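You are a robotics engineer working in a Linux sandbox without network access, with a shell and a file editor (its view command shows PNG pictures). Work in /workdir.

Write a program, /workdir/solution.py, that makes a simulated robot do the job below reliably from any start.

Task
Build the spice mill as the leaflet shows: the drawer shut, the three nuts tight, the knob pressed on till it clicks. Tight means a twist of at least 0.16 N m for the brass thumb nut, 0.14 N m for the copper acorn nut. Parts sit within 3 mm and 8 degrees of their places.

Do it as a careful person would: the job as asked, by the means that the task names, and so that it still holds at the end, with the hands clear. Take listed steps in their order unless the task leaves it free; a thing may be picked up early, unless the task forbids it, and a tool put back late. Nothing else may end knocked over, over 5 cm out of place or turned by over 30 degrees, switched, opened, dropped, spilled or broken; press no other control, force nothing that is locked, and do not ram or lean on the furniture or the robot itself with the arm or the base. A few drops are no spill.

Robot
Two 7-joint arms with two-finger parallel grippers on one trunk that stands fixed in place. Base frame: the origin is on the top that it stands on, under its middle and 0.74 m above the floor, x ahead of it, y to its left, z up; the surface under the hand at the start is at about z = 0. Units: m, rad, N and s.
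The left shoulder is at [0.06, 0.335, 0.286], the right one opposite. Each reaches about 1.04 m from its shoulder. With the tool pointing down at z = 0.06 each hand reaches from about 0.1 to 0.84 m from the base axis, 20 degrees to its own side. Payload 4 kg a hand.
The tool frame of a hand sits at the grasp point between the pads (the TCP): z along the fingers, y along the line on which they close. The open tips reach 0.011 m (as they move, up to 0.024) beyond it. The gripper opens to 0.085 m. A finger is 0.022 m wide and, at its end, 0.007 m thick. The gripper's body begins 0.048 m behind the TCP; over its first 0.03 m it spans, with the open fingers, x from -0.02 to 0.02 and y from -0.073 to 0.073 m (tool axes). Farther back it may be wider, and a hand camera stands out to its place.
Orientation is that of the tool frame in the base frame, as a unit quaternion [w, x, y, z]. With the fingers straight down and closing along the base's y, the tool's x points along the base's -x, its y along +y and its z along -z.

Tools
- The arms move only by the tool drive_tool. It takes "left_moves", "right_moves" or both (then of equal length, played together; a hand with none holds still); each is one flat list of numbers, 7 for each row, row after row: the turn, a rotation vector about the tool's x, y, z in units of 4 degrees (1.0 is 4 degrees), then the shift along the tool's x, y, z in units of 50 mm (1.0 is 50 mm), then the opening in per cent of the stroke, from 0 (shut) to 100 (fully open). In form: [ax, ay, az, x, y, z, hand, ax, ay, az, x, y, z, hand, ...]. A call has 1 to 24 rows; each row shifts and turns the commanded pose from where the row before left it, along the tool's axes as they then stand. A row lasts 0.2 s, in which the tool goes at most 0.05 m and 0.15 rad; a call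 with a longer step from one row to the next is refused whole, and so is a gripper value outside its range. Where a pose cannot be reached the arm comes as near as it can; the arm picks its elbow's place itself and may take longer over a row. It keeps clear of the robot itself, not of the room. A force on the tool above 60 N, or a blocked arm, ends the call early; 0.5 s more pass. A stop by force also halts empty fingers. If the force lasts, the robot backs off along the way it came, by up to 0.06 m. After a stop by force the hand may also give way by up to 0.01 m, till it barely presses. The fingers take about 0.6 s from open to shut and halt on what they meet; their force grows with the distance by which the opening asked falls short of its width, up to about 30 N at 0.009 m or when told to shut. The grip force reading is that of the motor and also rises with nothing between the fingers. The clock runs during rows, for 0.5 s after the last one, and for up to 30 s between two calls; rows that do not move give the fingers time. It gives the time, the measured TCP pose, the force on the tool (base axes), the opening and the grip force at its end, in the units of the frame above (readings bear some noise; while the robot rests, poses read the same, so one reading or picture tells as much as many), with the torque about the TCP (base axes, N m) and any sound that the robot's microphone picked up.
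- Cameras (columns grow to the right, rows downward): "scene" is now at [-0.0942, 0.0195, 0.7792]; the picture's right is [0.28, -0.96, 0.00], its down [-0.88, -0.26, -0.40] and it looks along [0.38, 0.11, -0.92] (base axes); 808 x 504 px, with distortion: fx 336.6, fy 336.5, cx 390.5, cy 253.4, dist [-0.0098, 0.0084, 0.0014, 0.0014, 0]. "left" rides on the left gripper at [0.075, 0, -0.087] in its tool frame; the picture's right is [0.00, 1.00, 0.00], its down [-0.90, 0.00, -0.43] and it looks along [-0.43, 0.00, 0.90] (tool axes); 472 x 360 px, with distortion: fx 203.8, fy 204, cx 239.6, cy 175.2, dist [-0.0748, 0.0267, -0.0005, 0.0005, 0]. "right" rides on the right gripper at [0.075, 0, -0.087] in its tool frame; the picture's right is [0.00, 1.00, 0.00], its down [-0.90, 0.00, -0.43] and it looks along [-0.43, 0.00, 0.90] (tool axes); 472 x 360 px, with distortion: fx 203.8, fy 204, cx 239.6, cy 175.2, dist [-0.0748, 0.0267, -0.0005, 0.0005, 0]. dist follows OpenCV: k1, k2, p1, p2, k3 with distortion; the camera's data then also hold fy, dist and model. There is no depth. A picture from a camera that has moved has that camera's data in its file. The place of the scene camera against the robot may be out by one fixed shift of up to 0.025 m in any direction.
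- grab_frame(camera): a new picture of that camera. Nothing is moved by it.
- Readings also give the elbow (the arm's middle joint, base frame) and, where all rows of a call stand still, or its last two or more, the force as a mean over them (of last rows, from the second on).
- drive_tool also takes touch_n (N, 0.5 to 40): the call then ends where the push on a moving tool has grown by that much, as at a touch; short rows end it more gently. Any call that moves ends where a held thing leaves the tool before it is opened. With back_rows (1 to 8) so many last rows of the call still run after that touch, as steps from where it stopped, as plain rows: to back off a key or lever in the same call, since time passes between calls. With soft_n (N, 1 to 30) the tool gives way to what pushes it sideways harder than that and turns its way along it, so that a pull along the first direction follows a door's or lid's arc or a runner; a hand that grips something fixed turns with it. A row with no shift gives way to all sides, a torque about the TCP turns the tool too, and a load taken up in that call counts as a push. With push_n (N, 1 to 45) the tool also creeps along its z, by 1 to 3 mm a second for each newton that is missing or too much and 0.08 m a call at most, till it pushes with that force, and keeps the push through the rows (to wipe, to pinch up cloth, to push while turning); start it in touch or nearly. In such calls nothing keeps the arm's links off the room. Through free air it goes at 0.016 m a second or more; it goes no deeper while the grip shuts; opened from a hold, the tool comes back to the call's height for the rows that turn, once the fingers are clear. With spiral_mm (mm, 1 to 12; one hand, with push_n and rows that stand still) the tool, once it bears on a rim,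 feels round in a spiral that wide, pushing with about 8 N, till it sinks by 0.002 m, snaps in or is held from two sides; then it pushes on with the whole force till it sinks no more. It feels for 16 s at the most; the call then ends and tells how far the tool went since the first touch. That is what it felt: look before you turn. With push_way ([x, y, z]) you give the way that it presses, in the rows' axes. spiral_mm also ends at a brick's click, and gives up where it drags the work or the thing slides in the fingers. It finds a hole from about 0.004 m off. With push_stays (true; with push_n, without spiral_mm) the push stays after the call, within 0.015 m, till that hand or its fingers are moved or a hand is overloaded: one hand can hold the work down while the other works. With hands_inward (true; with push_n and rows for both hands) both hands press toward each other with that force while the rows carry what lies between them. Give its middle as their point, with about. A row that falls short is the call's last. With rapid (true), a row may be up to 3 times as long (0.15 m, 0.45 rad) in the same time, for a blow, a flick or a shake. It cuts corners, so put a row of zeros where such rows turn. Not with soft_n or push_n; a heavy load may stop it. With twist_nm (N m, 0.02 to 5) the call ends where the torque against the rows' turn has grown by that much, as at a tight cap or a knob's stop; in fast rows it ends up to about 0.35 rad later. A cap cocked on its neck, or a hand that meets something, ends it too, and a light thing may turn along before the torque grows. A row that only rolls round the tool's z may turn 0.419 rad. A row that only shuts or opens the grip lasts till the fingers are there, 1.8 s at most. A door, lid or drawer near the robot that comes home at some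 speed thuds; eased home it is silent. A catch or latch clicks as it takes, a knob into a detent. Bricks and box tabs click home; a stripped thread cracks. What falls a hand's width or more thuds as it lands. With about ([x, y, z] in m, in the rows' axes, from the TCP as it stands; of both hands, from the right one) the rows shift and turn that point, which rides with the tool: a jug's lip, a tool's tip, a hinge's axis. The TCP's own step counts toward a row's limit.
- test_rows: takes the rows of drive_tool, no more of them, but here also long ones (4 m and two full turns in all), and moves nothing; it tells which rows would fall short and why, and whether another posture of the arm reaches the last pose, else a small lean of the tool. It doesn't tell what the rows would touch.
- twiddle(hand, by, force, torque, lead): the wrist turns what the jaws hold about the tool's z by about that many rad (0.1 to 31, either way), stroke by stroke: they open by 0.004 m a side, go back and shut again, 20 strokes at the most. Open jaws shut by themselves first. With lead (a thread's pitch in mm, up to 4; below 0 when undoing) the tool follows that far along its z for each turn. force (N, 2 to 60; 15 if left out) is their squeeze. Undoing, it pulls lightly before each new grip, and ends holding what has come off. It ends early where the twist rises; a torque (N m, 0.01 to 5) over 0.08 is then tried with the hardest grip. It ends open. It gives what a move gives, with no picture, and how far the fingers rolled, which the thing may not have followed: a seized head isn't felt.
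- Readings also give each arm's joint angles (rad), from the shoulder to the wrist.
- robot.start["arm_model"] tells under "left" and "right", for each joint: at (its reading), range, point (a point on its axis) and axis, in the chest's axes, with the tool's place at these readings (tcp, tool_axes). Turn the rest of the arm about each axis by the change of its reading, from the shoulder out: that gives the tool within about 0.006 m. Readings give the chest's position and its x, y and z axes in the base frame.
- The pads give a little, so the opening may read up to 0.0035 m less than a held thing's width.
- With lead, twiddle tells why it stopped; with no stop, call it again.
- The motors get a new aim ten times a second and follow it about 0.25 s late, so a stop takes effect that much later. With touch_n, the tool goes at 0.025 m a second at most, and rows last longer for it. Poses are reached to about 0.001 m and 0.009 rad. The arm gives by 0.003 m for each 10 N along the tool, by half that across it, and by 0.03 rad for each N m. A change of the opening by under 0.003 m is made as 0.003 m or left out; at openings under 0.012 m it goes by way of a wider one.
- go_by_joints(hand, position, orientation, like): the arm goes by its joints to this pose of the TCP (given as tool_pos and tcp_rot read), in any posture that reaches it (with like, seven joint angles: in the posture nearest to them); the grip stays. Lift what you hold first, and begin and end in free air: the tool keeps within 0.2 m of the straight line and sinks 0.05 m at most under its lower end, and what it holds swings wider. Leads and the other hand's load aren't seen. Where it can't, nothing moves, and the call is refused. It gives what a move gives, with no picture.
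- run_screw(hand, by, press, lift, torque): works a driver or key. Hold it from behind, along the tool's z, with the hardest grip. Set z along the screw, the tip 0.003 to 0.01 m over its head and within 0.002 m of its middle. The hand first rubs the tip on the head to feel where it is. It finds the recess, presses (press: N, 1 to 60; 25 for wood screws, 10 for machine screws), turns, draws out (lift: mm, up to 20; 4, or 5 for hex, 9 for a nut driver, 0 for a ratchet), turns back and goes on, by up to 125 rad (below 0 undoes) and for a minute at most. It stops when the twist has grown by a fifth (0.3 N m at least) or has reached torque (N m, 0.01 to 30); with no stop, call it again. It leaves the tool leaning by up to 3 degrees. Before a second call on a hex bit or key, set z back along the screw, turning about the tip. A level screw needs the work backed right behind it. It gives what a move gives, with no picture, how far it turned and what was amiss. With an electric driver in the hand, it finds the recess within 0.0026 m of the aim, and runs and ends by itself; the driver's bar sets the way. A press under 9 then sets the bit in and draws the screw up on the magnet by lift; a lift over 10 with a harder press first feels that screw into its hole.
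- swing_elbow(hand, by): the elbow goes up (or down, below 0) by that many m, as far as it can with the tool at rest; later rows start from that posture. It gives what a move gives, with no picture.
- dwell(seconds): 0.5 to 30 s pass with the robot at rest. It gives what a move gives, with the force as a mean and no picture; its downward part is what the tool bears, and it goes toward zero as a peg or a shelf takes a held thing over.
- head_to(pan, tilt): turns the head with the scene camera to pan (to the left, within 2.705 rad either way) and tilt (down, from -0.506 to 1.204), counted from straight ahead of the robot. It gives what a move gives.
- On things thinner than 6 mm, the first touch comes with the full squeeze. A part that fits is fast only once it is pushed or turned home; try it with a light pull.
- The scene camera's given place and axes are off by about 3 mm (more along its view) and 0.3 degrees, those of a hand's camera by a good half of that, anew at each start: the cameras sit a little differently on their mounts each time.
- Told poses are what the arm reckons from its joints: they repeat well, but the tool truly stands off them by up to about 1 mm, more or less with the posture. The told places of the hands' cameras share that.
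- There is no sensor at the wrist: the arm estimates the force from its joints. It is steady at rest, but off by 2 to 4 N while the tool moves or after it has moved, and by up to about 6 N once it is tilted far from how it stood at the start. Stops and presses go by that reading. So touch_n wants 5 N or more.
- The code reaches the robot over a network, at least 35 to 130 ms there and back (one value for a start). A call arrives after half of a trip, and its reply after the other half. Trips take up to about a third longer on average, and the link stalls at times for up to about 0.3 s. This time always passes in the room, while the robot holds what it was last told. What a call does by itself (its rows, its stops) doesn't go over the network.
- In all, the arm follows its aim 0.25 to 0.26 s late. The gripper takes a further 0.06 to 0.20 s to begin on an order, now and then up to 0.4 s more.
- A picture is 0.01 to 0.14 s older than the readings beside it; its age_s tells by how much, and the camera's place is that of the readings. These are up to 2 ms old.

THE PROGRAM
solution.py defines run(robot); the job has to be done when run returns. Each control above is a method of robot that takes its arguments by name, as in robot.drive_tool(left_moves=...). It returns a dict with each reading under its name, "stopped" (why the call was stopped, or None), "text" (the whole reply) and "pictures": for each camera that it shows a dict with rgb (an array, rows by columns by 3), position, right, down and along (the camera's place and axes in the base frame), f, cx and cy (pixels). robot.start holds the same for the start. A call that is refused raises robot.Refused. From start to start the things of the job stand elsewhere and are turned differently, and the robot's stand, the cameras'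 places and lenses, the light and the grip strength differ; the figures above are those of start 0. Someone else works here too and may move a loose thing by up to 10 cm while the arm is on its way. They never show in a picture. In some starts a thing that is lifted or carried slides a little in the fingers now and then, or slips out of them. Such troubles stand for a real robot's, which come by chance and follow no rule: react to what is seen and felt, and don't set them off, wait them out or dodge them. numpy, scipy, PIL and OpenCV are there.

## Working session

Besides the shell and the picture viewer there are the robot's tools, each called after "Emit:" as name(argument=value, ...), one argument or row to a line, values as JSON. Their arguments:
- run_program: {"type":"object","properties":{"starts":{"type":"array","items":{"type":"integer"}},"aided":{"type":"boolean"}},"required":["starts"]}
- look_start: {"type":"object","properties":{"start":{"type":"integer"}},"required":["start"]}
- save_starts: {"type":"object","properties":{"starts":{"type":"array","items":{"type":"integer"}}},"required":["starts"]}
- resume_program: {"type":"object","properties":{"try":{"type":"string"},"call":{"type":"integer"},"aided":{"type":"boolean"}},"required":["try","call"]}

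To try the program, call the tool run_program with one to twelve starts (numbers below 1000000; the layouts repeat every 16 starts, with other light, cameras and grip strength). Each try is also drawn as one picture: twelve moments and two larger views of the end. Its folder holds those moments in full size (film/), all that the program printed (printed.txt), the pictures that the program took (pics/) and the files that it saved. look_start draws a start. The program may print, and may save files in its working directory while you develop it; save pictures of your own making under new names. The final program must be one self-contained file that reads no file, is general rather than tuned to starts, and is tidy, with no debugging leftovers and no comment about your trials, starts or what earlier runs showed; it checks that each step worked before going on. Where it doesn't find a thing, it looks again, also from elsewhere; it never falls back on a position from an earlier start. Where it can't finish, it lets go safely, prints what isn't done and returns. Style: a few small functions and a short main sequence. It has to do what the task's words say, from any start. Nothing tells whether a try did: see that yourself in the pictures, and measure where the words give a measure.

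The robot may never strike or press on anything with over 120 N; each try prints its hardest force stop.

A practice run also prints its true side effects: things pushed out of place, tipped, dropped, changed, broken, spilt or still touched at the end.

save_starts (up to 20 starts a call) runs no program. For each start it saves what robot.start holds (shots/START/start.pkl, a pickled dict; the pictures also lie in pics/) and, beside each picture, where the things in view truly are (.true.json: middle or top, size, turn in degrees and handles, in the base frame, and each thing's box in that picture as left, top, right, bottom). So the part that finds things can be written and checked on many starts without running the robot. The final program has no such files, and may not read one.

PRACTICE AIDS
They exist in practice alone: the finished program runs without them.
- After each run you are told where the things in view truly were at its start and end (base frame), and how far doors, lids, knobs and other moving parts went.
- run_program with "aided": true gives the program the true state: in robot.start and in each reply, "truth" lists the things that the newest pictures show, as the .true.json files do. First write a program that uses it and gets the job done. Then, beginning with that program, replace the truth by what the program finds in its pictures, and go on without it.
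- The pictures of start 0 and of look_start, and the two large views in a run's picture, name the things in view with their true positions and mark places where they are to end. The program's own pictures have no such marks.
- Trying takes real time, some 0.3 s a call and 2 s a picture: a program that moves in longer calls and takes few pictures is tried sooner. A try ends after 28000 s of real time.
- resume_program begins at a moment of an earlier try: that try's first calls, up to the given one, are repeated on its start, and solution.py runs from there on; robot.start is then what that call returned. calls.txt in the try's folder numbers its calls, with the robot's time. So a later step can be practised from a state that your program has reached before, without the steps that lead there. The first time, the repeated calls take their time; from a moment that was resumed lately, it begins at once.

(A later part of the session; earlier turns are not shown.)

```bash
cd /workdir && cat src/g_job.py
```

```text
# ---------------------------------------------------------------- the steps

DRAWER_OUT, DRAWER_HALF, DRAWER_SHUT = mm(0, [-120, -68, -18], [9.5, 9.5, 8])
PUSHING = combos(turn('x', [0, 20, 40]), turn('z', [90, 270]), DOWN, shift(z=-fingertip(0)))
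DROOP = turn('y', 6)
TAPS = place(np.r_[[SAME], all_round(60) @ mm(1.6), all_round(36) @ mm(3.2)])
THREAD, FORK = 0.006, 0.027
TWIST = {'thumb nut': 0.28, 'acorn nut': 0.25}


def straight(kind):
    """A cost that rules out all grips but those along the part's axis."""
    return np.where(norm(place(grips(kind).poses @ shift(z=-1))[:, :2], axis=1) < 0.001, 0, np.inf)


def find_front(bench, box):
    """Looks at both long sides of the box, for the one with the bright label over the dark opening."""
    sides, contrasts = box.pose @ all_round(180), [0.25, 0.25]
    for i, side in enumerate(sides):
        for view in bench.look_at(place(side @ mm(0, -50, 45)), 0.25, turn('z', heading(side) + 90) @ OBLIQUE):
            label, opening = (view.pixels(place(side @ mm(np.arange(-20, 21), -50, z))) for z in (50, 35))
            contrasts[i] = np.median(sample(view.colour[..., 0], label) - sample(view.colour[..., 0], opening))
    box.pose = sides[np.argmax(contrasts)]


def choose_site(bench, box):
    """A pose for the box that both hands reach and where the drawer can go in; and the parts in the way there."""
    sites = np.r_[[box.pose], combos(shift(*np.mgrid[0.3:0.53:0.02, -0.12:0.13:0.02]), all_round(15))]
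    shifted = np.arange(len(sites)) > 0
    cost = 3 * shifted + (norm((place(sites) - (0.41, 0, 0)) / (0.13, 0.11, 1), axis=1)) ** 4 + (heading(inv(box.pose) @ sites) / 150) ** 2
    aside, ahead, _ = place(inv(bench.area) @ sites @ DRAWER_OUT).T
    cost += 99 * ((ahead < -0.55) | (place(sites @ DRAWER_OUT)[:, 0] < 0.25)) + 5 * (ahead > -0.11 * (abs(aside) < 0.28))
    cost += 3 * (place(inv(bench.area) @ sites)[:, 1] > -0.07)
    in_way = {}
    for thing in bench.things:
        if thing is not box:
            points = thing.points[thing.points[:, 2] < 0.1]
            x, y, _ = np.moveaxis(moved(np.float32(inv(sites)), np.float32(points[::len(points) // 600 + 1])), -1, 0)
            lane = ((abs(x) < 0.06) & (abs(y + 0.125) < 0.068)).any(1) & (thing.kind != 'drawer')
            gap = np.maximum(abs(x) - 0.066, abs(y) - 0.057).min(1)
            effort = min(bench.effort(thing), 99) if thing.kind in GRIPS else 99
            leaning = thing.kind == 'spindle' and gap[0] < 0.003
            in_way[thing] = lane | shifted & (leaning | (gap < (0.045 if thing.kind in GRIPS else 0.015)))
            cost += in_way[thing] * (3 + effort / 2) + ~shifted * (gap < 0.06) * effort / 2
    best = cost.argmin()
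    return sites[best], [thing for thing in in_way if in_way[thing][best] and thing.kind in GRIPS]


def stand_box(bench):
    box = bench.the('box')
    find_front(bench, box)
    site, in_way = choose_site(bench, box)
    bench.reserved = [Thing('box', site), Thing('drawer', site @ DRAWER_OUT)]
    for thing in sorted(in_way, key=lambda thing: thing.kind != 'spindle'):
        bench.make_room(thing)
        bench.put_aside(thing)
    if not np.allclose(site, box.pose):
        bench.put_down(bench.fetch(box, [site]), site)
    bench.add_to_mill(box)


def tap_in(bench, hand, goal):
    """Tries the goal and the spots round it till the load goes down. A wide part would tip in the fingers if it were rubbed."""
    for aside in TAPS:
        if bench.lower(hand, shift(*aside) @ goal) < 0.004:
            return True
        hand.rise(0.018)
        if hand.load.kind == 'ring':  # even a tap can tip it; the rim to one side sets it level again
            bench.lower(hand, shift(*0.0055 * hand.pose[:3, 1]) @ goal)
            hand.rise(0.014)
    return False


def rub_in(bench, hand, goal):
    """Lowers the load, and feels round for the goal if it stands on a rim."""
    if bench.lower(hand, goal) > 0.0035:
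        hand.press(8, spiral_mm=4)
        hand.rise(min(goal[2, 3] - (hand.pose @ hand.grip)[2, 3] - 0.002, 0), **GENTLY)
    return (hand.pose @ hand.grip)[2, 3] - goal[2, 3] < 0.004


def offer(bench, hand, seat, base='box'):
    """Sets the load on its seat."""
    twin, view = bench.carry(hand, bench.the(base).pose @ seat)
    bench.see_mill(view)
    if base == 'crank':
        see_crank(bench, view)
    goal, kind = bench.the(base).pose @ seat, hand.load.kind
    if not (tap_in if kind in ('ring', 'hopper', 'bridge') else rub_in)(bench, hand, goal @ twin):
        raise Trouble(f'the {kind} did not go on')
    bench.offered = [Thing(kind, goal)]


def put_on(bench, thing, seat):
    hand = bench.fetch(thing, [bench.the('box').pose @ seat])
    offer(bench, hand, seat)
    return hand


def count_in(bench):
    """Counts the offered part to the mill, if it has been seen on its seat."""
    for seat, thing in product(bench.offered, bench.loose):
        off = inv(seat.pose) @ thing.pose
        if thing.kind == seat.kind and norm(place(off)) < 0.005 and tilt(off) < 8:
            thing.pose = seat.pose @ turn('z', heading(off))
            bench.add_to_mill(thing)
            return True
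    return False


def fit_part(bench, mount, kind, seat):
    """Mounts a part, lets go, and looks whether it sits as it should."""
    if count_in(bench):
        return
    thing = bench.the(kind)
    if thing not in bench.loose:
        raise Trouble(f'no loose {kind} is to be seen')
    if bench.effort(thing) > bench.effort(thing, *bench.mill) + 30:
        shove_mill(bench, thing)
    hand = mount(bench, thing, seat)
    bench.let_go(hand)
    view = hand.look()
    bench.see_mill(view)
    thing.pose = bench.offered[0].pose
    if fit(thing, [view], (0.001, 0.001, 0.0015, 0, 0, 0.1 * (kind == 'crank')), frame=thing.pose, others=bench.mill) < 0.26:
        thing.pose = bench.find_on_mill(bench.offered[0]).pose
    if not count_in(bench):
        raise Trouble(f'the {kind} lies askew')


def reach_for(bench, thing, poises, opening, extra=0):
    """Chooses a hand and one of these tool poses in the frame of a fitted thing."""
    cost = bench.costs(thing.pose @ poises, opening, bench.heights(*(bench.mill if opening else []))) + extra
    cost += [[hand.parked] for hand in bench.hands]
    if np.isinf(cost.min()):
        raise Trouble(f'no hand can get at the {thing.kind}')
    hand = bench.hands[cost.argmin() // len(poises)]
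    bench.use(hand)
    return hand, poises[cost.argmin() % len(poises)]


def hover(bench, hand, thing, poise):
    """Goes with open fingers to above a pose in the thing's frame, and looks where the mill now is."""
    hand.asked = STROKE
    hand.travel(shift(z=0.06) @ thing.pose @ poise, bench.heights())
    view = hand.look()
    bench.see_mill(view)
    return view


def shove_mill(bench, thing):
    """Pushes the mill away from a part that has fallen too close to it for the fingers."""
    box, sides = bench.the('box'), all_round(90) @ mm(0, [-80, -90, -80, -90], 60)
    ways = shift(*0.05 * (box.pose @ sides)[:, :3, 1].T)
    risks = bench.heights(*bench.mill).risk(mm(z=3) @ ways @ box.pose, box.shape.points)
    best = np.argmin(np.minimum(risks, 9) - 100 * norm(place(ways @ box.pose) - thing.middle, axis=1))
    hand, poise = reach_for(bench, box, sides[best] @ PUSHING[-2:], 0)
    hover(bench, hand, box, poise)
    hand.open_to(0)
    hand.drive(box.pose @ poise, shift(*1.3 * place(ways[best])) @ box.pose @ poise, step=0.004, touch_n=15)
    hand.drive(box.pose @ poise, step=0.015)
    bench.follow_mill(Thing('box', ways[best] @ box.pose))
    hover(bench, hand, box, poise)


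def insert_drawer(bench):
    box, drawer = bench.the('box'), bench.the('drawer')
    aside, inward, _ = place(inv(box.pose) @ drawer.pose)
    if abs(aside) > 0.01 or not -0.1 < inward < 0 or abs(heading(inv(box.pose) @ drawer.pose)) > 15:
        hand = bench.fetch(drawer, box.pose @ [DRAWER_OUT, DRAWER_HALF])
        look_past_drawer(bench, hand)
        bench.carry(hand, box.pose @ DRAWER_OUT)
        out, half = box.pose @ [DRAWER_OUT, DRAWER_HALF] @ inv(hand.grip)
        hand.drive(out, **GENTLY)
        hand.settle(out)
        if hand.drive(half, step=0.003, touch_n=10):
            hand.drive(out, step=0.005)
            raise Trouble('the drawer did not go in')
        bench.offered = [Thing('drawer', box.pose @ DRAWER_HALF)]
        bench.let_go(hand)
    shut_drawer(bench)
    bench.add_to_mill(drawer)
    bench.reserved = []


def look_past_drawer(bench, hand):
    """Looks at the box from where the drawer in the hand doesn't hide it."""
    box, heights = bench.the('box'), bench.heights(hand.load)
    stands = combos(box.pose, all_round(30), mm(130, 0, 100), DOWN)
    stands = shift(z=hand.headroom(stands, heights)) @ stands
    turns = heading(inv(stands) @ box.pose @ DRAWER_OUT @ inv(hand.grip))
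    hand.travel(stands[np.argmin(bench.costs(stands, hand.width, heights)[hand.index] + abs(turns) / 30)], heights)
    hand.load.pose = hand.pose @ hand.grip
    bench.see_mill(hand.look())


def see_drawer(bench, view):
    """Finds in a picture how far the drawer stands out."""
    shut, drawer = bench.the('box').pose @ DRAWER_SHUT, bench.the('drawer')
    found = [Thing('drawer', pose) for pose in shut @ mm(y=-np.arange(0, 80, 10))]
    ratings = [fit(thing, [view], (0, 0.006, 0, 0.04 * (i > 3), 0, 0), frame=thing.pose, others=set(bench.things) - {drawer})
               for i, thing in enumerate(found)]
    if max(ratings) < 0.15:
        raise Trouble('the drawer is not in the box')
    drawer.pose = shut @ shift(y=(inv(shut) @ found[np.argmax(ratings)].pose)[1, 3])
    return (inv(drawer.pose) @ shut)[1, 3]


def shut_drawer(bench):
    """Pushes on the drawer's knob with shut fingers till a picture shows it shut."""
    box, drawer = bench.the('box'), bench.the('drawer')
    hand, poise = reach_for(bench, drawer, mm(0, -82, 10) @ PUSHING, 0)
    fingers = moved(poise, hand_points(0))
    slack = drawer.shape.ends[0, 1] - fingers[abs(fingers[:, 2] - 0.02) < 0.005, 1].max()
    see_drawer(bench, hover(bench, hand, drawer, poise))
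    for further in (0.002, 0.004, 0.006):
        hand.open_to(0)
        hand.drive(shift(z=0.06) @ drawer.pose @ poise, drawer.pose @ poise, **GENTLY)
        drawer.pose = box.pose @ DRAWER_SHUT
        hand.drive(drawer.pose @ shift(y=slack + further) @ poise, step=0.003, touch_n=12)
        hand.drive(drawer.pose @ poise, shift(z=0.06) @ drawer.pose @ poise, step=0.015)
        if see_drawer(bench, hover(bench, hand, drawer, poise)) < 0.0015:
            return
    raise Trouble('the drawer does not shut')


def helping(bench, tools, axis, opening):
    """What these poses cost each hand, which must keep clear of the other one as that turns about the upright axis."""
    points, wrists = moved(tools, hand_points(opening)[::3]) - axis, place(tools) - WRIST * tools[:, :3, 2] - axis
    room = norm(points[..., :2], axis=-1) - np.interp(points[..., 2], [-0.01, 0, 0.04, 0.08, 0.09], [0, 0.035, 0.055, 0.085, 0.12])
    clear = [(room.min(1) > 0) & (hand.sign * wrists[:, 1] > 0.06) for hand in bench.hands]
    return np.where(clear, bench.costs(tools, opening, bench.heights(*(bench.mill if opening else []))), np.inf)


def corners(box):
    """The tool's poses that have the shut fingers just over a corner of the box."""
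    spots = mm([50, 50, -50, -50], [40, -40, 40, -40], 90)
    return combos(box, spots, all_round(15), turn('y', [25, 40, 55]), DOWN, all_round(90), shift(z=-fingertip(0)))


def forks(cranks):
    """The tool's poses that have the end of such a crank between the open fingers."""
    return combos(cranks, mm(66), turn('y', 70), DOWN, all_round(180), shift(z=-fingertip(FORK)))


def braces(bench, kind, seat):
    """The ways to hold the box down or, for the acorn nut, the crank still: their costs for each hand, the poses, the opening."""
    box, opening = bench.the('box'), FORK * (kind == 'acorn nut')
    tools = forks(level(bench.the('crank').pose)) if opening else corners(box.pose)
    return helping(bench, tools, place(box.pose @ seat), opening), tools, opening


@contextmanager
def braced(bench, helper, kind, seat):
    """Has the helping hand hold against the twist of a nut."""
    cost, tools, opening = braces(bench, kind, seat)
    if np.isinf(cost[helper.index].min()):
        raise Trouble(f'the {helper.side} hand cannot hold the mill')
    tool = tools[cost[helper.index].argmin()]
    outside = shift(*-0.06 * unit(tool[:2, 2])) @ tool
    helper.fold(READY)
    helper.asked = opening
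    helper.travel(outside, bench.heights())
    helper.drive(tool, step=0.005, touch_n=10)
    if not opening:
        helper.rise(-0.02, **GENTLY)
        helper.press(14, rows=6, push_stays=True)
    try:
        yield
    finally:
        helper.drive(tool, outside, step=0.01)
        bench.park(helper)


def start_nut(bench, nut, seat):
    """Sets a nut on its thread and gives it a first turn."""
    extra = straight(nut.kind) + braces(bench, nut.kind, seat)[0].min(1)[::-1, None] / 2
    hand = bench.fetch(nut, [bench.the('box').pose @ seat], extra)
    offer(bench, hand, shift(z=THREAD) @ seat)
    nut.pose, hand.load = hand.pose @ hand.grip, None
    with braced(bench, bench.other(hand), nut.kind, seat) if nut.kind == 'acorn nut' else nullcontext():
        for _ in range(2):
            hand.screw(seat[2, 3] + 0.032, TWIST[nut.kind])
    return hand


def round_nut(nut):
    """The tool's poses for turning a fitted nut, and the opening that passes over it."""
    width = grips(nut.kind).widths[0]
    return combos(mm(z=4.5), all_round(15), DOWN, shift(z=-fingertip(width))), width + PLAY


def tighten(bench, seat):
    """Turns the nut that was fitted last down its thread, till it twice holds against more twist than is asked."""
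    nut, turned = bench.mill[-1], 0
    nut.pose, twist = bench.the('box').pose @ seat, TWIST[nut.kind]
    poises, opening = round_nut(nut)
    hand, poise = reach_for(bench, nut, poises, opening, braces(bench, nut.kind, seat)[0].min(1)[::-1, None] / 2)
    view = hover(bench, hand, nut, poise)
    if nut.kind == 'acorn nut':
        see_crank(bench, view)
    hand.open_to(opening)
    hand.drive(nut.pose @ poise, **GENTLY)
    with braced(bench, bench.other(hand), nut.kind, seat):
        height = (nut.pose @ poise)[2, 3]
        for _ in range(16):
            stroke, stopped = hand.screw(height, twist)
            turned += stroke
            if (stopped or turned > 32) and all(hand.try_nut(height, 0.7 * twist) for _ in range(2)):
                break
        else:
            raise Trouble(f'the {nut.kind} did not come tight')
    bench.let_go(hand)


def see_crank(bench, view):
    """Corrects the crank's turn by a picture, and returns it in degrees from the box's long side."""
    crank, hub = bench.the('crank'), shift(*place(bench.the('crank').pose))
    for turns, least in (([SAME], 0.2), (all_round(12), 0.13)):
        found = [Thing('crank', pose) for pose in hub @ turns @ inv(hub) @ crank.pose]
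        for leeway in (0.12, 0.03):
            ratings = [fit(thing, [view], (0, 0, 0, 0, 0, leeway), frame=hub, others=set(bench.things) - {crank}) for thing in found]
        if max(ratings) > least:
            crank.pose = found[np.argmax(ratings)].pose
            return heading(inv(bench.the('box').pose) @ crank.pose)
    raise Trouble('the crank is not to be seen')


def put_on_crank(bench, crank, seat):
    """Turns the crank on the spindle till it drops on the square, and leaves it where a hand can hold it."""
    box, seats = bench.the('box'), seat @ all_round(5)
    nut = box.pose @ seat @ mm(z=9.5)
    cost = helping(bench, forks(box.pose @ seats), place(nut), FORK).reshape(2, len(seats), -1).min(2)
    cost += (bench.holds('acorn nut', nut, bench.heights())[0] + straight('acorn nut')).min(1)[::-1, None]
    cost -= [[5 * norm(bench.the('acorn nut').middle - helper.shoulder)] for helper in bench.hands]
    seat = seats[(cost + np.roll(cost, 2, 1) + np.roll(cost, -2, 1)).argmin() % len(seats)]
    hand = bench.fetch(crank, box.pose @ seat @ turn('z', [-50, 50]), straight('crank'))
    offer(bench, hand, mm(z=8.5) @ seat @ turn('z', -50))
    for degrees, wobble in ((50, 0), (50, 0), (-50, 1.2), (-50, 1.2), (50, 1.2), (50, 1.2)):
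        rows = np.arange(1, 25)
        way = turn('z', degrees * rows / 24) @ mm(wobble * np.sin(rows * np.pi / 3), wobble * np.sin(rows * np.pi / 4))
        hand.drive(*hand.pose @ hand.grip @ way @ inv(hand.grip), push_n=4)
        if (hand.pose @ hand.grip)[2, 3] < seat[2, 3] + 0.0035:
            break
    else:
        raise Trouble('the crank did not drop on the square')
    hand.drive(hand.pose @ hand.grip @ turn('z', heading(inv(hand.pose @ hand.grip) @ box.pose @ seat)) @ inv(hand.grip), swing=0.06)
    bench.offered = [Thing('crank', box.pose @ seat @ DROOP)]
    return hand


def turn_crank(bench):
    """Turns the crank by its nut till it points along the box, as in the leaflet."""
    nut, crank = bench.the('acorn nut'), bench.the('crank')
    crank.pose, (poises, opening) = level(crank.pose), round_nut(nut)
    hand, poise = reach_for(bench, nut, poises, opening)
    for _ in range(6):
        off = np.clip(see_crank(bench, hover(bench, hand, nut, poise)), -100, 100)
        if abs(off) < 3:
            return
        first, last = nut.pose @ turn('z', [off / 2, -off / 2]) @ poise
        hand.asked = opening
        hand.drive(shift(z=0.03) @ first)
        hand.drive(first, **GENTLY)
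        hand.open_to(0)
        hand.drive(last, swing=0.08)
        crank.pose = crank.pose @ turn('z', -off)
        bench.let_go(hand)
    raise Trouble('the crank does not turn')


def put_on_knob(bench, knob, seat):
    hand = bench.fetch(knob, [bench.the('crank').pose @ seat], straight('knob'))
    offer(bench, hand, mm(z=3) @ seat, 'crank')
    return hand


def press_knob(bench):
    """Presses on the knob with shut fingers, harder and harder, till it clicks."""
    knob = bench.the('knob')
    if not any(hand.clicked for hand in bench.hands):
        hand, poise = reach_for(bench, knob, combos(mm(z=42), all_round(15), DOWN, shift(z=-fingertip(0))), 0)
        hover(bench, hand, knob, poise)
        hand.open_to(0)
        hand.drive(knob.pose @ mm(z=-12) @ poise, **GENTLY)
        for force in (14, 22, 30, 38, 45):
            if not hand.clicked:
                hand.press(force, rows=8)
        hand.rise(0.05, step=0.01)
        if not hand.clicked:
            raise Trouble('the knob does not click')


STEPS = [
    ('table found', Bench.find_bearings),
    ('parts found', Bench.survey),
    ('box stood ready', stand_box),
    ('drawer in and shut', insert_drawer),
    ('spindle in', fit_part, put_on, 'spindle', mm(z=46)),
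    ('burr ring in', fit_part, put_on, 'ring', mm(z=60)),
    ('hopper on', fit_part, put_on, 'hopper', mm(z=75)),
    ('first pillar on', fit_part, put_on, 'pillar', mm(50, 0, 72)),
    ('second pillar on', fit_part, put_on, 'pillar', mm(-50, 0, 72)),
    ('bridge on', fit_part, put_on, 'bridge', mm(z=113)),
    ('first thumb nut on', fit_part, start_nut, 'thumb nut', mm(50, 0, 121)),
    ('first thumb nut tight', tighten, mm(50, 0, 121)),
    ('second thumb nut on', fit_part, start_nut, 'thumb nut', mm(-50, 0, 121)),
    ('second thumb nut tight', tighten, mm(-50, 0, 121)),
    ('crank on', fit_part, put_on_crank, 'crank', mm(z=142.5)),
    ('acorn nut on', fit_part, start_nut, 'acorn nut', mm(z=152)),
    ('acorn nut tight', tighten, mm(z=152)),
    ('crank along the box', turn_crank),
    ('knob on', fit_part, put_on_knob, 'knob', mm(72, 0, 9)),
    ('knob clicked home', press_knob),
    ('crank still along the box', turn_crank),
    ('drawer still shut', shut_drawer),
]


def lay_down(bench, hand):
    """Puts the load on a free spot or, failing that, on whatever is under it."""
    heights, ways = bench.heights(hand.load), twins(hand.load.kind) @ inv(hand.grip)
    with suppress(Trouble, bench.robot.Refused):
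        hand.rise(hand.headroom(hand.pose, heights), step=0.005)
        spots = sorted(bench.free_spots(hand.load), key=lambda spot: bench.costs(spot @ ways, hand.width + PLAY, heights)[hand.index].min())
        for spot in spots[:1]:
            bench.put_down(hand, spot)
    if hand.load:
        hand.rise(-hand.pose[2, 3], **GENTLY)
        bench.let_go(hand)


def free_hands(bench):
    """Draws both hands clear and lays down what they hold."""
    for hand in sorted(bench.hands, key=lambda hand: tilt(hand.pose)):
        if hand.load:
            lay_down(bench, hand)
        elif not hand.parked:
            bench.let_go(hand)
        bench.park(hand)


def attempt(bench, name, step, *arguments):
    """Does a step; after a mishap it looks over the table again and has another go, in another way if there is one."""
    for hand in bench.hands:
        hand.misses = []
    for again in range(7):
        try:
            if again:
                free_hands(bench)
                bench.survey(closely=again > 2)
            step(bench, *arguments)
            return True
        except (Trouble, bench.robot.Refused) as trouble:
            print(f'{name}: {trouble}')
            for hand in bench.hands:
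                hand.misses += [] if hand.parked else [hand.aim]
    return False


def run(robot):
    bench = Bench(robot)
    for done, step in enumerate(STEPS):
        if not attempt(bench, *step):
            print('Not done:', ', '.join(name for name, *_ in STEPS[done:]))
            break
    with suppress(Trouble, robot.Refused):
        free_hands(bench)
```

```bash
cd /workdir && cat src/f_bench.py
```

```text
# ---------------------------------------------------------------- the bench

GENTLY = {'step': 0.003, 'touch_n': 6}
REGRIP = 5
SURVEYS = [((-0.36, -0.12, 0.12, 0.36), (-0.36, -0.1)), ((-0.48, -0.24, 0, 0.24, 0.48), (-0.45, -0.25, -0.05))]
OBLIQUE = combos(turn('z', [-30, 0, 30]), np.r_[turn('y', [-12, -25]), turn('z', [180]) @ turn('y', 62)])
ASKEW = np.array([SAME, *(way @ mm(z=z) @ turn('x', lean) @ inv(way) for way in all_round(30) for z, lean in ((3, 8), (6, 16), (6, 36)))])


class Bench:
    """The two hands and all that is known about the table. The mill is the box and what is fitted to it."""

    def __init__(self, robot):
        self.robot, self.hands = robot, [Hand(robot, side) for side in ('left', 'right')]
        self.fixed, self.loose, self.mill = [Thing('robot', SAME)], [], []
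        self.reserved = []  # room that is kept free on the table
        self.offered = []  # where a part that has been set on the mill, but not yet seen there, should be

    @property
    def things(self):
        return self.fixed + self.loose + self.mill

    @property
    def area(self):
        return self.the('leaflet').pose

    def the(self, kind):
        for thing in self.things:
            if thing.kind == kind:
                return thing
        raise Trouble(f'no {kind} is to be seen')

    def heights(self, *without):
        return Heights([thing for thing in self.things if thing not in without])

    def other(self, hand):
        return self.hands[1 - hand.index]

    def add_to_mill(self, thing):
        self.loose.remove(thing)
        self.mill.append(thing)
        self.offered = []

    def park(self, hand):
        if not hand.parked:
            with suppress(Trouble):
                hand.travel(hand.tool([hand.home, *READY]), self.heights())
            hand.fold(PARKED)

    def use(self, hand):
        self.park(self.other(hand))
        if hand.parked:
            hand.fold(READY)

    # ------------------------------------------------------------ looking

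    def find_bearings(self):
        """Finds the leaflet, which marks the back of the table, and a place of rest for each arm."""
        picture, (pan, dip) = self.robot.start['pictures']['scene'], self.robot.start['head pan, tilt']
        for aside in (0.5, -0.5, 0, 0):
            if leaflet := find_leaflet(View(picture)):
                self.fixed.append(Thing('leaflet', upright(leaflet.pose)))
                break
            self.robot.head_to(pan=pan + aside, tilt=dip - 0.2)
            picture = self.robot.grab_frame(camera='scene')['pictures']['scene']
        for hand in self.hands:
            hand.home = 0.1
            while (inv(self.area) @ hand.tool([hand.home, *READY]))[1, 3] > 0.03 and hand.home > -0.6:
                hand.home -= 0.05
            hand.rise(0.42 - hand.pose[2, 3])
            hand.fold(PARKED)

    def look_at(self, point, distance, ways=combos(all_round(15), turn('y', [-25, -12, 0, 15, 30]))):
        """Takes a picture of the point, if a hand can get there."""
        heights = self.heights()
        poses = combos(shift(*point), ways, DOWN, shift(*-moved(self.hands[0].mount, np.array([0, 0, distance]))[0]))
        cost = np.array([hand.strain(poses, heights) + hand.parked for hand in self.hands])
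        cost += 10 * heights.risk(shift(z=-0.03) @ poses, 1.2 * hand_points(STROKE))
        if np.isinf(cost.min()):
            return []
        hand, pose = self.hands[cost.argmin() // len(poses)], poses[cost.argmin() % len(poses)]
        self.use(hand)
        hand.asked = STROKE
        with suppress(Trouble):
            hand.travel(pose, heights)
        return [hand.look()]

    def survey(self, closely=False):
        """Looks over the whole table, more closely if something is missing, and finds every part anew."""
        views, before = [], self.loose
        for across, along in SURVEYS[::-1] if closely else SURVEYS:
            spots = moved(self.area, np.array(list(product(across, along, [0]))))
            for spot in sorted(spots, key=lambda spot: spot[1] / (spot[0] + 0.2)):
                views += self.look_at(spot, 0.33)
            fit(self.the('leaflet'), views, (0.02, 0.02, 0, 0, 0, 0.03), tries=4000)
            search = Search(views, self.fixed, self.area)
            if self.mill:
                self.follow_mill(search.find('box'))
            for thing in self.mill[1:]:
                search.add(thing)
            wanted = Counter([*LOOKS, 'pillar', 'thumb nut']) - Counter(thing.kind for thing in self.mill)
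            found = [search.find(kind) for kind in wanted.elements()]
            self.loose = [thing for thing in found if thing]
            if all(found):
                break
        for thing in self.loose:
            shifted = before and all(norm(thing.middle - old.middle) > 0.004 for old in before)
            if len(LOOKS[thing.kind][1]) > 1 and (shifted or tilt(thing.pose) > 25):
                self.inspect(thing)
        for seat in self.offered:
            if sum(thing.kind == seat.kind for thing in self.loose) < wanted[seat.kind]:
                self.loose.append(self.find_on_mill(seat))

    def look_round(self, thing):
        return [view for side in (0, 120, 240) for view in self.look_at(thing.middle, 0.19, turn('z', side) @ OBLIQUE)]

    def inspect(self, thing):
        """Looks closely from three sides at which way up a thing lies."""
        views = self.look_round(thing)
        poses = np.concatenate([resting(thing.kind, degrees, 20) for degrees in LOOKS[thing.kind][1]])
        poses = shift(*thing.middle[:2]) @ poses
        points = moved(poses, thing.shape.points)
        lifts = np.maximum(self.heights(thing).top[cells(points)] - points[..., 2], 0).max(1)
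        found = [Thing(thing.kind, pose) for pose in [thing.pose, *poses[lifts > 0], *shift(z=lifts) @ poses]]
        found = sorted(found, key=lambda other: rate(other, views, set(self.things) - {thing}, 400))[-8:]
        if views:
            thing.pose = max(found, key=lambda other: rate(other, views, set(self.things) - {thing}, 3000)).pose

    def find_on_mill(self, seat):
        """Looks closely from three sides at whether a part sits on its seat or lies askew there."""
        views, ways = self.look_round(seat), mm(y=np.arange(-30, 51, 4)) if seat.kind == 'drawer' else ASKEW
        found, leeway = [Thing(seat.kind, pose) for pose in seat.pose @ ways], (0.002, 0.002, 0.002, 0.05, 0.05, 0.1 * (seat.kind == 'crank'))
        ratings = [fit(thing, views, leeway, others=self.mill) + 0.03 * (thing is found[0]) for thing in found]
        if max(ratings) < 0.18:
            raise Trouble(f'the {seat.kind} is not on the mill')
        return found[np.argmax(ratings)]

    def follow_mill(self, box):
        """Takes over a new pose of the box, which may have been found back to front."""
        if box:
            change = min(box.pose @ all_round(180) @ inv(self.mill[0].pose), key=lambda change: abs(heading(change)))
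            for thing in self.mill + self.offered:
                thing.pose = change @ thing.pose

    def fit_mill(self, pose, view):
        """Lays the mill on the picture, from this pose of the box. Returns the rating and the new pose."""
        for leeway in ((0.008, 0.008, 0, 0, 0, 0.08), (0.002, 0.002, 0.002, 0, 0, 0.02)):
            parts = [Thing(thing.kind, pose @ inv(self.mill[0].pose) @ thing.pose) for thing in self.mill]
            steady = [part for part in parts if part.kind not in ('drawer', 'crank', 'knob')]
            change, rating = align(steady, [view], np.array(leeway), parts + self.loose)
            pose = change @ pose
        return rating, pose

    def see_mill(self, view):
        """Corrects the mill's pose by a picture that shows enough of it, with a wider search if it has been pushed."""
        if sum(part.shown([view], self.things) for part in self.mill) < 200:
            return
        for pushes in ([SAME], combos(mm(*np.mgrid[-24:25:12, -24:25:12]), turn('z', np.arange(-20, 21, 10)))):
            rating, pose = max((self.fit_mill(upright(self.mill[0].pose) @ push, view) for push in pushes), key=lambda found: found[0])
            if rating > 0.22:
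                return self.follow_mill(Thing('box', pose))
        raise Trouble('the mill is no longer where it was')

    # ------------------------------------------------------------ planning

    def costs(self, tools, openings, heights):
        """What each of these tool poses costs each hand."""
        cost = np.array([hand.strain(tools, heights) + hand.strain(shift(z=0.07) @ tools, heights) for hand in self.hands]) / 2
        for opening in np.unique(openings):
            able = np.isfinite(cost).any(0) & (openings == opening)
            sight = moved(tools[able], np.linspace((0.01, 0, 0), place(self.hands[0].mount), 15))
            cost[:, able] += heights.risk(shift(z=0.002) @ tools[able], hand_points(opening)) + 2 * (heights.gap(sight, 2) < 0)
        return cost

    def holds(self, kind, pose, heights):
        """For each hand and grip, the cost and the tool's pose of the best way to hold a part at that pose."""
        tools, count = combos(pose, twins(kind), grips(kind).poses), len(twins(kind))
        cost = self.costs(tools, np.tile(grips(kind).widths, count) + PLAY, heights).reshape(2, count, -1)
        return cost.min(1) + grips(kind).costs / 2, tools[cost.argmin(1) * cost.shape[2] + np.arange(cost.shape[2])]

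    def effort(self, thing, *without):
        """What the easiest grip on the thing costs."""
        return self.holds(thing.kind, thing.pose, self.heights(thing, *without))[0].min()

    def free_spots(self, thing):
        """Some roomy places where the thing can lie. One that has tipped over is let go nearly upright, or first on its side."""
        heights = Heights([other for other in self.things if other is not thing] + self.reserved)
        rests = resting(thing.kind, LOOKS[thing.kind][1][0], 45)
        if thing.tipped:
            rests = shift(z=0.003) @ np.concatenate([resting(thing.kind, lean, 45) for lean in (20 if 'nut' in thing.kind else 10, 85)])
        poses = combos(self.area, shift(*np.mgrid[-0.45:0.46:0.025, -0.5:-0.08:0.025]), rests)
        middles, points = moved(poses, thing.shape.middle[None])[:, 0], moved(poses, thing.shape.points[::20])
        cost = norm(middles - (0.4, 0, 0), axis=1) + 0.3 * (heights.gap(points, 4) < 0) + 9 * (heights.gap(points, 3) < 0)
        spots = []
        while len(spots) < (48 if thing.tipped else 12) and cost.min() < 9:
            spots.append(poses[cost.argmin()])
            cost[(norm(middles - middles[cost.argmin()], axis=1) < 0.12) & np.isclose(poses, spots[-1])[:, :3, :3].all((1, 2))] = 9
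        return spots

    def fetch(self, thing, goals, extra=0):
        """Takes the thing in a grip that suits the goals; sets it down in between if that is better. Returns the hand."""
        for _ in range(4):
            self.make_room(thing)
            heights = self.heights(thing)
            start, tools = self.holds(thing.kind, thing.pose, heights)
            end = np.mean([self.holds(thing.kind, goal, heights)[0] for goal in goals], 0) + extra
            cost, stop = start + end, None
            for spot in self.free_spots(thing) if cost.min() > end.min() + REGRIP else []:
                between = self.holds(thing.kind, spot, heights)[0]
                detour = start + between + REGRIP + min((between + end).min(), 30)
                if detour.min() < cost.min():
                    cost, stop = detour, spot
            hand = self.pick(thing, cost, tools)
            if stop is None:
                return hand
            self.put_down(hand, stop)
        raise Trouble(f'no grip on the {thing.kind} suits its seat')

    def make_room(self, thing):
        """Puts a neighbour aside if that leaves no good grip on the thing."""
        effort = self.effort(thing)
        near = [other for other in self.loose if other is not thing and other.kind not in ('box', 'board') and effort > REGRIP
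                and norm(other.middle - thing.middle) < other.shape.radius + thing.shape.radius + 0.04]
        efforts = [self.effort(thing, other) + self.effort(other) + REGRIP for other in near]
        if min(efforts, default=np.inf) < effort:
            self.put_aside(near[np.argmin(efforts)])

    def put_aside(self, thing):
        heights = self.heights(thing)
        start, tools = self.holds(thing.kind, thing.pose, heights)
        cost, spot = min(((start + self.holds(thing.kind, spot, heights)[0], spot) for spot in self.free_spots(thing)), key=lambda way: way[0].min())
        self.put_down(self.pick(thing, cost, tools), spot)

    # ------------------------------------------------------------ handling

    def pick(self, thing, cost, tools):
        """Takes the thing in the cheapest of these ways. Returns the hand."""
        if np.isinf(cost.min()):
            raise Trouble(f'the {thing.kind} cannot be gripped where it lies')
        best = np.unravel_index(cost.argmin(), cost.shape)
        hand, grip, heights, width = self.hands[best[0]], inv(thing.pose) @ tools[best], self.heights(), grips(thing.kind).widths[best[1]]
        self.use(hand)
        hand.open_to(STROKE)
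        above, turning = hand.headroom(tools[best], heights), 0 if thing.shape.round and tilt(thing.pose) < 10 else 0.08
        for height in (above + 0.05, above):
            hand.travel(shift(z=height) @ thing.pose @ grip, heights)
            if fit(thing, [hand.look()], (0.005, 0.005, 0, 0, 0, turning), others=self.things) < 0.15:
                raise Trouble(f'the {thing.kind} is no longer where it was')
        hand.asked = min(width + PLAY, STROKE)
        hand.drive(shift(z=above) @ thing.pose @ grip)
        hand.drive(thing.pose @ grip, step=0.005, touch_n=8)
        if norm(place(hand.pose) - place(thing.pose @ grip)) > 0.004:
            raise Trouble(f'the fingers met something on their way to the {thing.kind}')
        hand.settle(thing.pose @ grip)
        hand.open_to(0)
        if abs(hand.opening - width) > 0.004:
            raise Trouble(f'the fingers did not close on the {thing.kind}')
        hand.load, hand.grip, hand.width = thing, inv(grip), width
        hand.grip[[0, 2], 3] = (inv(hand.pose) @ thing.pose)[[0, 2], 3]
        hand.rise(0.02, step=0.007)
        return hand

    def carry(self, hand, goal):
        """Brings the load to just above the goal and sees how it sits in the fingers. Returns its turn and the picture."""
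        thing, heights = hand.load, self.heights(hand.load)
        tools = goal @ twins(thing.kind) @ inv(hand.grip)
        cost = [self.costs(shift(z=lift) @ tools, hand.width + PLAY, heights)[hand.index] + 2000 * lift for lift in (0, 0.006)]
        if np.isinf(np.min(cost)):
            raise Trouble(f'the {thing.kind} cannot be set down as it is held')
        best = np.argmin(cost) % len(tools)
        hand.travel(shift(z=hand.headroom(tools[best], heights)) @ tools[best], heights)
        view = hand.look()
        thing.pose = hand.pose @ hand.grip
        across = hand.pose[:3, 1]
        frame = shift(*place(hand.pose @ shift(z=0.017))) @ turn('z', np.degrees(np.arctan2(-across[0], across[1])))
        long = thing.shape.radius > 0.04 and thing.kind != 'hopper'
        leeway = (0.0025, 0, 0.0008 + 0.002 * (thing.kind == 'spindle'), 0, 0.05 * long, 0.04 * (thing.kind == 'bridge'))
        fit(thing, [view], leeway, frame=frame, tries=4000)
        hand.grip = inv(hand.pose) @ shift(*-0.0005 * frame[:3, 0]) @ thing.pose  # blur makes a near thing seem smaller, so farther
        return twins(thing.kind)[best], view

    def lower(self, hand, goal):
        """Lowers the load from straight above till it bears. Returns how far above the goal it then is."""
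        tool = goal @ inv(hand.grip)
        hand.settle(shift(z=hand.pose[2, 3] - tool[2, 3] - 0.008) @ tool)
        hand.drive(shift(z=-0.002) @ tool, **GENTLY)
        return hand.pose[2, 3] - tool[2, 3]

    def let_go(self, hand):
        """Opens the fingers a little and draws them away upward."""
        if hand.load:
            hand.load.pose, hand.load = hand.pose @ hand.grip, None
        hand.open_to(hand.opening + PLAY)
        hand.rise(hand.headroom(hand.pose, self.heights()), step=0.01)
        hand.open_to(STROKE)

    def put_down(self, hand, spot):
        thing, self.offered = hand.load, []
        if self.lower(hand, spot @ self.carry(hand, spot)[0]) > 0.007:
            raise Trouble(f'the {thing.kind} met something as it was set down')
        self.let_go(hand)
        thing.pose = upright(spot) if tilt(spot) < 25 else spot
        fit(thing, [hand.look()], (0.008, 0.008, 0, 0, 0, 0.1), others=self.things)
        if tilt(spot) > 5 and thing.kind != 'spindle':
            self.inspect(thing)
```

```bash
cd /workdir && cat src/e_arms.py
```

```text
# ---------------------------------------------------------------- arms

STROKE, PLAY, WIND = 0.0853, 0.011, 1.8
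UPPER_ARM, FOREARM, WRIST = 0.4208, 0.3143, 0.3095
READY, PARKED = (0.25, 1.42, 0, 1.47, 0), (-0.2, 0.9, 0, 1.5, 0)
MARGINS = np.array([0.002, 0.004, 0.008, 0.016, 0.06])
CELL = 0.002
ENDWAYS = turn('x', [90, 270])


def fingertip(opening):
    """How far the fingertips reach beyond the TCP."""
    return np.interp(opening, [0, 0.017, 0.03, 0.043, 0.06, 0.072, STROKE], [0.0241, 0.0245, 0.0238, 0.0223, 0.0192, 0.016, 0.011])


def hand_solids(opening):
    """The two fingers, the palm, the body and the cameras, in the tool's frame."""
    half, tip = 500 * opening, 1000 * fingertip(opening)
    sections = [(19.5, 4, 68, -78), (17, half - 1, half + 31, tip - 49), (19.5, half + 1, half + 17, tip - 41),
                (11, half, half + 17, tip - 38), (11, half, half + 14, tip - 20), (11, half, half + 7.5, tip - 10), (11, half, half + 7.5, tip)]
    finger = np.array([[(x, outer, z), (-x, outer, z), (-x, inner, z), (x, inner, z)] for x, inner, outer, z in sections]) / 1000
    return [finger, finger * (-1, -1, 1), loft(CORNERS, [(20, 27, -78), (20, 27, -56), (11, 27, -48), (0, 0, -48)]),
            block(76, 84, -150, -76), block(48, 46, -118, -74, x=78), block(60, 100, -190, -130, x=60)]


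@lru_cache(None)
def hand_points(opening):
    return np.float32(np.concatenate([surface(quads(grid), 0.007 if i < 2 else 0.01) for i, grid in enumerate(hand_solids(opening))]))


# Where a part may be gripped, how wide it is there, and how far the fingertips go past that spot; the best place first.
GRIPS = {
    'box': [(combos(all_round(180), mm(0, 37, 67), all_round(180)), 33.5, 8)],
    'drawer': [(mm(0, -13, 23) @ turn('z', [90, 270]), 56.1, 11)],
    'spindle': [(mm(z=[62, 48, 78, 90]), 9.5, 5), (mm(z=12), 29.5, 7)],
    'ring': [(mm(z=19), 49.3, 5), (mm(z=13), 49.3, 4)],
    'hopper': [(mm(z=33), 71, 8), (mm(z=3), 54.5, 5)],
    'pillar': [(mm(z=29), 16.3, 12), (mm(z=20.5), 16.3, 5), (mm(z=20.5) @ ENDWAYS, 41, 5)],
    'bridge': [(mm(z=4), 20.5, 5)],
    'thumb nut': [(mm(z=9), 22.5, 5), (mm(z=7.6) @ ENDWAYS, 15.2, 3)],
    'crank': [(mm(z=6) @ all_round(180), 18, 3.5), (combos(mm([30, 48], 0, 5), all_round(180)), 12, 3)],
    'acorn nut': [(mm(z=8), 20.5, 5), (mm(z=12) @ ENDWAYS, 24, 3)],
    'knob': [(mm(z=20), 28.8, 10), (mm(z=15.6) @ ENDWAYS, 31.2, 3)],
}
Grips = namedtuple('Grips', 'poses widths costs')


@lru_cache(None)
def grips(kind):
    """The tool's poses on a part, at all slants that keep the hand itself off the part."""
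    part, found = KDTree(SHAPES[kind].points), []
    for rank, (spots, width, depth) in enumerate(GRIPS[kind]):
        body, tip = hand_points(width / 1000 + PLAY), fingertip(width / 1000)
        if kind == 'box':  # one finger goes into its hole, which the shape lacks
            body = body[body[:, 2] < tip - 0.02]
        for spot, slant, shallow in product(spots.reshape(-1, 4, 4), range(-150, 151, 15), (0, 1, -1)):
            pose = spot @ turn('y', slant) @ DOWN @ mm(6 * shallow * np.sign(slant), 0, depth * (1 - 0.3 * abs(shallow))) @ shift(z=-tip)
            if part.query(moved(pose, body), distance_upper_bound=0.01)[0].min() > 0.0035:
                found.append((pose, width / 1000, 2 * rank + (0, 0.7, 2)[shallow] + abs(slant) / 45))
    return Grips(*map(np.array, zip(*found)))


def twins(kind):
    """The turns that leave a part as it was."""
    ends = [SAME, mm(z=41) @ DOWN] if kind == 'pillar' else SAME
    return combos(all_round(15 if SHAPES[kind].round else 180 if kind == 'bridge' else 360), ends)


def cells(points):
    """The rows and columns of the height map under the points."""
    return np.clip(np.int32((points[..., 0] + 0.3) / CELL), 0, 749), np.clip(np.int32((points[..., 1] + 1) / CELL), 0, 999)


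class Heights:
    """A map of how high everything stands, grown by each of the margins; and what can't be passed over."""

    def __init__(self, things):
        top, self.wall = np.full((750, 1000), -1, np.float32), np.array([0, 0, 0, -9])
        for thing in things:
            if thing.kind != 'robot':
                np.maximum.at(top, cells(thing.points), thing.points[:, 2])
            if thing.kind == 'leaflet':
                self.wall = inv(thing.pose @ shift(y=0.21))[1]
        self.top, self.grown = top, []
        for margin in MARGINS:
            size = 2 * round(margin / CELL) + 1
            kind = cv2.MORPH_ELLIPSE if 3 < size < 20 else cv2.MORPH_RECT
            self.grown.append(cv2.dilate(top, cv2.getStructuringElement(kind, (size, size))) + margin)

    def gap(self, points, grade):
        """For each set of points, how far it could sink and still keep that margin."""
        return (points[..., 2] - self.grown[grade][cells(points)]).min(-1)

    def room(self, points):
        """For each set of points, how far it is from the wall behind the leaflet and from the robot's posts."""
        x, y, z = np.moveaxis(points, -1, 0)
        posts = [np.maximum(np.hypot(x - a / 1000, y - b / 1000) - 0.045, z - 0.4) for a, b in POSTS]
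        return np.min([-(points @ self.wall[:3] + self.wall[3]), *posts], (0, -1))

    def risk(self, poses, points):
        """A cost for the points at each of the poses: 0 if well clear, infinite if they touch."""
        points = moved(np.float32(poses), points)
        risk = np.select([self.gap(points, grade) < 0 for grade in range(4)], [np.inf, 3, 1, 0.3], 0)
        return np.where((points[..., 2].min(-1) < 0.001) | (self.room(points) < 0.02), np.inf, risk)


class Hand:
    """An arm with its gripper and camera. Its joints are reckoned with the elbow straight up."""

    def __init__(self, robot, side):
        self.robot, self.side, self.reading = robot, side, robot.start
        self.index, self.sign = (0, 1) if side == 'left' else (1, -1)
        self.shoulder = np.array([0.06, 0.33 * self.sign, 0.286])
        self.mount = camera_mount(robot.start['pictures'][side])
        self.asked, self.parked, self.home = STROKE, False, 0.0
        self.load, self.grip, self.width = None, SAME, 0.0
        self.clicked = False
        self.aim, self.misses = SAME, []  # where it last went, and where this step has gone wrong before

    @property
    def pose(self):
        pose = shift(*self.reading[self.side + '_tool_pos'])
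        pose[:3, :3] = Rotation.from_quat(np.roll(self.reading[self.side + '_tcp_rot'], -1)).as_matrix()
        return pose

    @property
    def opening(self):
        return self.reading[self.side + '_opening']

    @property
    def roll(self):
        return self.sign * self.reading[self.side + '_joint angles'][6]

    def joints(self, tools):
        x, y, z = (place(tools) - WRIST * tools[..., :3, 2] - self.shoulder).T
        swing, out = np.arctan2(y, x), np.hypot(x, y)
        bend = np.arccos(np.clip((out ** 2 + z ** 2 - UPPER_ARM ** 2 - FOREARM ** 2) / (2 * UPPER_ARM * FOREARM), -1, 1))
        lean = np.arctan2(out, z) - np.arctan2(FOREARM * np.sin(bend), UPPER_ARM + FOREARM * np.cos(bend))
        wrist = turn('y', -np.degrees(lean + bend)) @ turn('z', -np.degrees(swing)) @ tools
        return np.stack([swing * self.sign, lean, bend, np.arctan2(wrist[..., 1, 2], wrist[..., 0, 2]),
                         np.radians(tilt(wrist)), np.arctan2(-wrist[..., 2, 1], wrist[..., 2, 0])], -1)

    def tool(self, joints):
        swing, lean, bend, twist, nod, roll = np.degrees(joints).T
        return (shift(*self.shoulder) @ turn('z', swing * self.sign) @ turn('y', lean) @ shift(z=UPPER_ARM) @ turn('y', bend)
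                @ shift(z=FOREARM) @ turn('z', twist) @ turn('y', nod) @ shift(z=WRIST) @ turn('z', roll + 180))

    def strain(self, tools, heights):
        """A cost for each tool pose: infinite where the arm can't take it or would touch something."""
        swing, lean, bend, twist, nod, roll = self.joints(tools).T
        wrist = place(tools) - WRIST * tools[:, :3, 2]
        elbow = self.shoulder + UPPER_ARM * np.c_[np.sin(lean) * np.cos(swing), np.sin(lean) * np.sin(swing) * self.sign, np.cos(lean)]
        links = np.r_[np.linspace(wrist + 0.15 * tools[:, :3, 2], wrist, 4), np.linspace(wrist, elbow, 6)].swapaxes(0, 1)
        able = ((bend > 0.3) & (bend < 2.45) & (lean > 0.05) & (abs(swing) < 1.9) & (abs(twist) < 2.2) & (nod > 0.15) & (nod < 1.95)
                & (abs(roll) < 2.75) & (heights.gap(links, 4) > 0) & (heights.room(links) > 0.06) & (wrist[:, 2] > 0.07))
        slant = (180 - tilt(tools)) / 45
        cost = (roll / 2.6) ** 4 + (twist / 1.8) ** 2 + ((bend - 1.45) / 1.05) ** 6 + slant ** 2 + slant
        cost += sum(3 * (norm((tools - miss) * (2, 2, 2, 8), axis=(1, 2)) < 1.5) for miss in self.misses)
        return np.where(able, cost, np.inf)

    def call(self, name, **arguments):
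        self.reading = getattr(self.robot, name)(**arguments)
        self.clicked |= 'heard: snap' in self.reading['text']
        if self.load and self.opening < self.width - 0.006:
            kind, self.load = self.load.kind, None
            raise Trouble(f'the {kind} slipped out of the fingers')
        return self.reading['stopped']

    def drive(self, *poses, step=0.04, swing=0.13, **options):
        """Goes straight from pose to pose. Returns why it was stopped, if it was."""
        rows, now = [], self.pose
        for pose in poses:
            spin, way = rotvec(inv(now) @ pose), place(pose) - place(now)
            count = int(max(norm(way) / step, norm(spin) / swing)) + 1
            for i in range(count):
                axes = now[:3, :3] @ Rotation.from_rotvec(spin * i / count).as_matrix()
                rows.append([*np.degrees(spin) / 4 / count, *way @ axes / 0.05 / count, 100 * self.asked / STROKE])
            now = pose
        for first in range(0, len(rows), 24):
            if self.call('drive_tool', **{self.side + '_moves': np.ravel(rows[first:first + 24]).tolist()}, **options):
                break
        return self.reading['stopped']

    def rise(self, height, **options):
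        return self.drive(shift(z=height) @ self.pose, **options)

    def press(self, force, rows=2, **options):
        """Pushes straight down."""
        self.drive(*[self.pose] * rows, push_n=force, push_way=(-self.pose[2, :3]).tolist(), **options)

    def open_to(self, opening):
        self.asked = min(opening, STROKE)
        self.drive(self.pose)

    def screw(self, height, torque):
        """Gives a nut one stroke and goes back, open, to that height. Returns the turn, and whether a twist ended it."""
        stopped = self.call('twiddle', hand=self.side, by=max(WIND - self.roll, 0.2), lead=1.0, torque=torque)
        turned, self.asked = self.reading['fingers rolled'], self.opening
        if not 0.026 < self.opening < 0.04:
            raise Trouble('the fingers lost the nut')
        self.wind_back(height)
        return turned, bool(stopped)

    def try_nut(self, height, torque):
        """Whether a nut holds against that twist, in the hardest grip."""
        opening = self.asked
        self.open_to(0)
        stopped = self.drive(self.pose @ turn('z', 45), swing=0.12, twist_nm=torque)
        self.open_to(opening)
        self.wind_back(height)
        return bool(stopped)

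    def wind_back(self, height):
        self.drive(*self.pose @ turn('z', np.degrees(-WIND - self.roll) * np.array([0.5, 1])), swing=0.3)
        self.raise_elbow()
        self.settle(shift(z=height) @ upright(self.pose @ DOWN) @ DOWN)

    def raise_elbow(self):
        if abs(self.reading[self.side + '_joint angles'][2]) > 0.7:
            with suppress(self.robot.Refused):
                self.call('swing_elbow', hand=self.side, by=0.3)

    def settle(self, pose):
        """Takes out what a move has left over."""
        for _ in range(4):
            if norm(place(pose) - place(self.pose)) > 0.0006:
                self.drive(shift(*0.25 * (place(self.pose) - place(pose))) @ pose)

    def headroom(self, poses, heights):
        """How much higher than these poses the hand and its load are clear of everything."""
        load = moved(self.grip, self.load.shape.points) if self.load else np.zeros((0, 3))
        points = moved(poses, np.r_[hand_points(round(self.opening, 3)), load])
        return np.clip(np.maximum(-heights.gap(points, 3), 0.02 - points[..., 2].min(-1)), 0, 0.3)

    def ways(self, goal, heights):
        """Paths to the goal, from a wide swing to a straight line, each lifted as far as is needed."""
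        ends = self.joints(np.array([self.pose, goal]))
        ends[0, 5] = np.unwrap([self.roll, ends[0, 5]])[1]
        swing = self.tool(np.linspace(*ends, 3 + int(abs((ends[1] - ends[0]) * (30, 30, 15, 8, 8, 6)).max())))
        line = np.linspace(place(self.pose), place(goal), len(swing))
        for bow in (1, 0.5, 0):
            way = swing.copy()
            way[:, :3, 3] = line + (place(swing) - line) * (bow, bow, 0)
            high = way[:, 2, 3] + self.headroom(way, heights)
            high = np.minimum(np.maximum.accumulate(high), np.maximum.accumulate(high[::-1])[::-1])
            way[:, 2, 3] = [high[max(i - 2, 0):i + 3].max() for i in range(len(way))]
            yield way

    def travel(self, goal, heights):
        """Takes the hand and its load over everything to the goal."""
        self.aim = goal
        way = min(self.ways(goal, heights), key=lambda way: np.minimum(self.strain(way, heights), 30).mean() + 20 * way[:, 2, 3].mean()
                  + 30 * (heights.room(moved(way, hand_points(STROKE))) < 0.02).mean())
        for stretch in (way[:1], way[1:]):
            if self.drive(*stretch) or norm(place(stretch[-1]) - place(self.pose)) > 0.03:
                raise Trouble(f'the {self.side} arm was held up on its way')
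            self.raise_elbow()
        if self.drive(goal, step=0.025):
            raise Trouble(f'the {self.side} hand met something on its way down')

    def fold(self, posture):
        pose = self.tool([self.home, *posture])
        self.call('go_by_joints', hand=self.side, position=place(pose).tolist(), like=[-self.home, posture[0], 0, *posture[1:]],
                  orientation=np.roll(Rotation.from_matrix(pose[:3, :3]).as_quat(), 1).tolist())
        self.parked = posture is PARKED

    def look(self):
        picture = self.robot.grab_frame(camera=self.side)['pictures'][self.side]
        view = View(picture)
        view.pose = self.pose @ self.mount
        for grid in hand_solids(self.opening)[:4]:
            view.free &= view.clear_of(moved(self.pose, quads(grid)))
        return view
```

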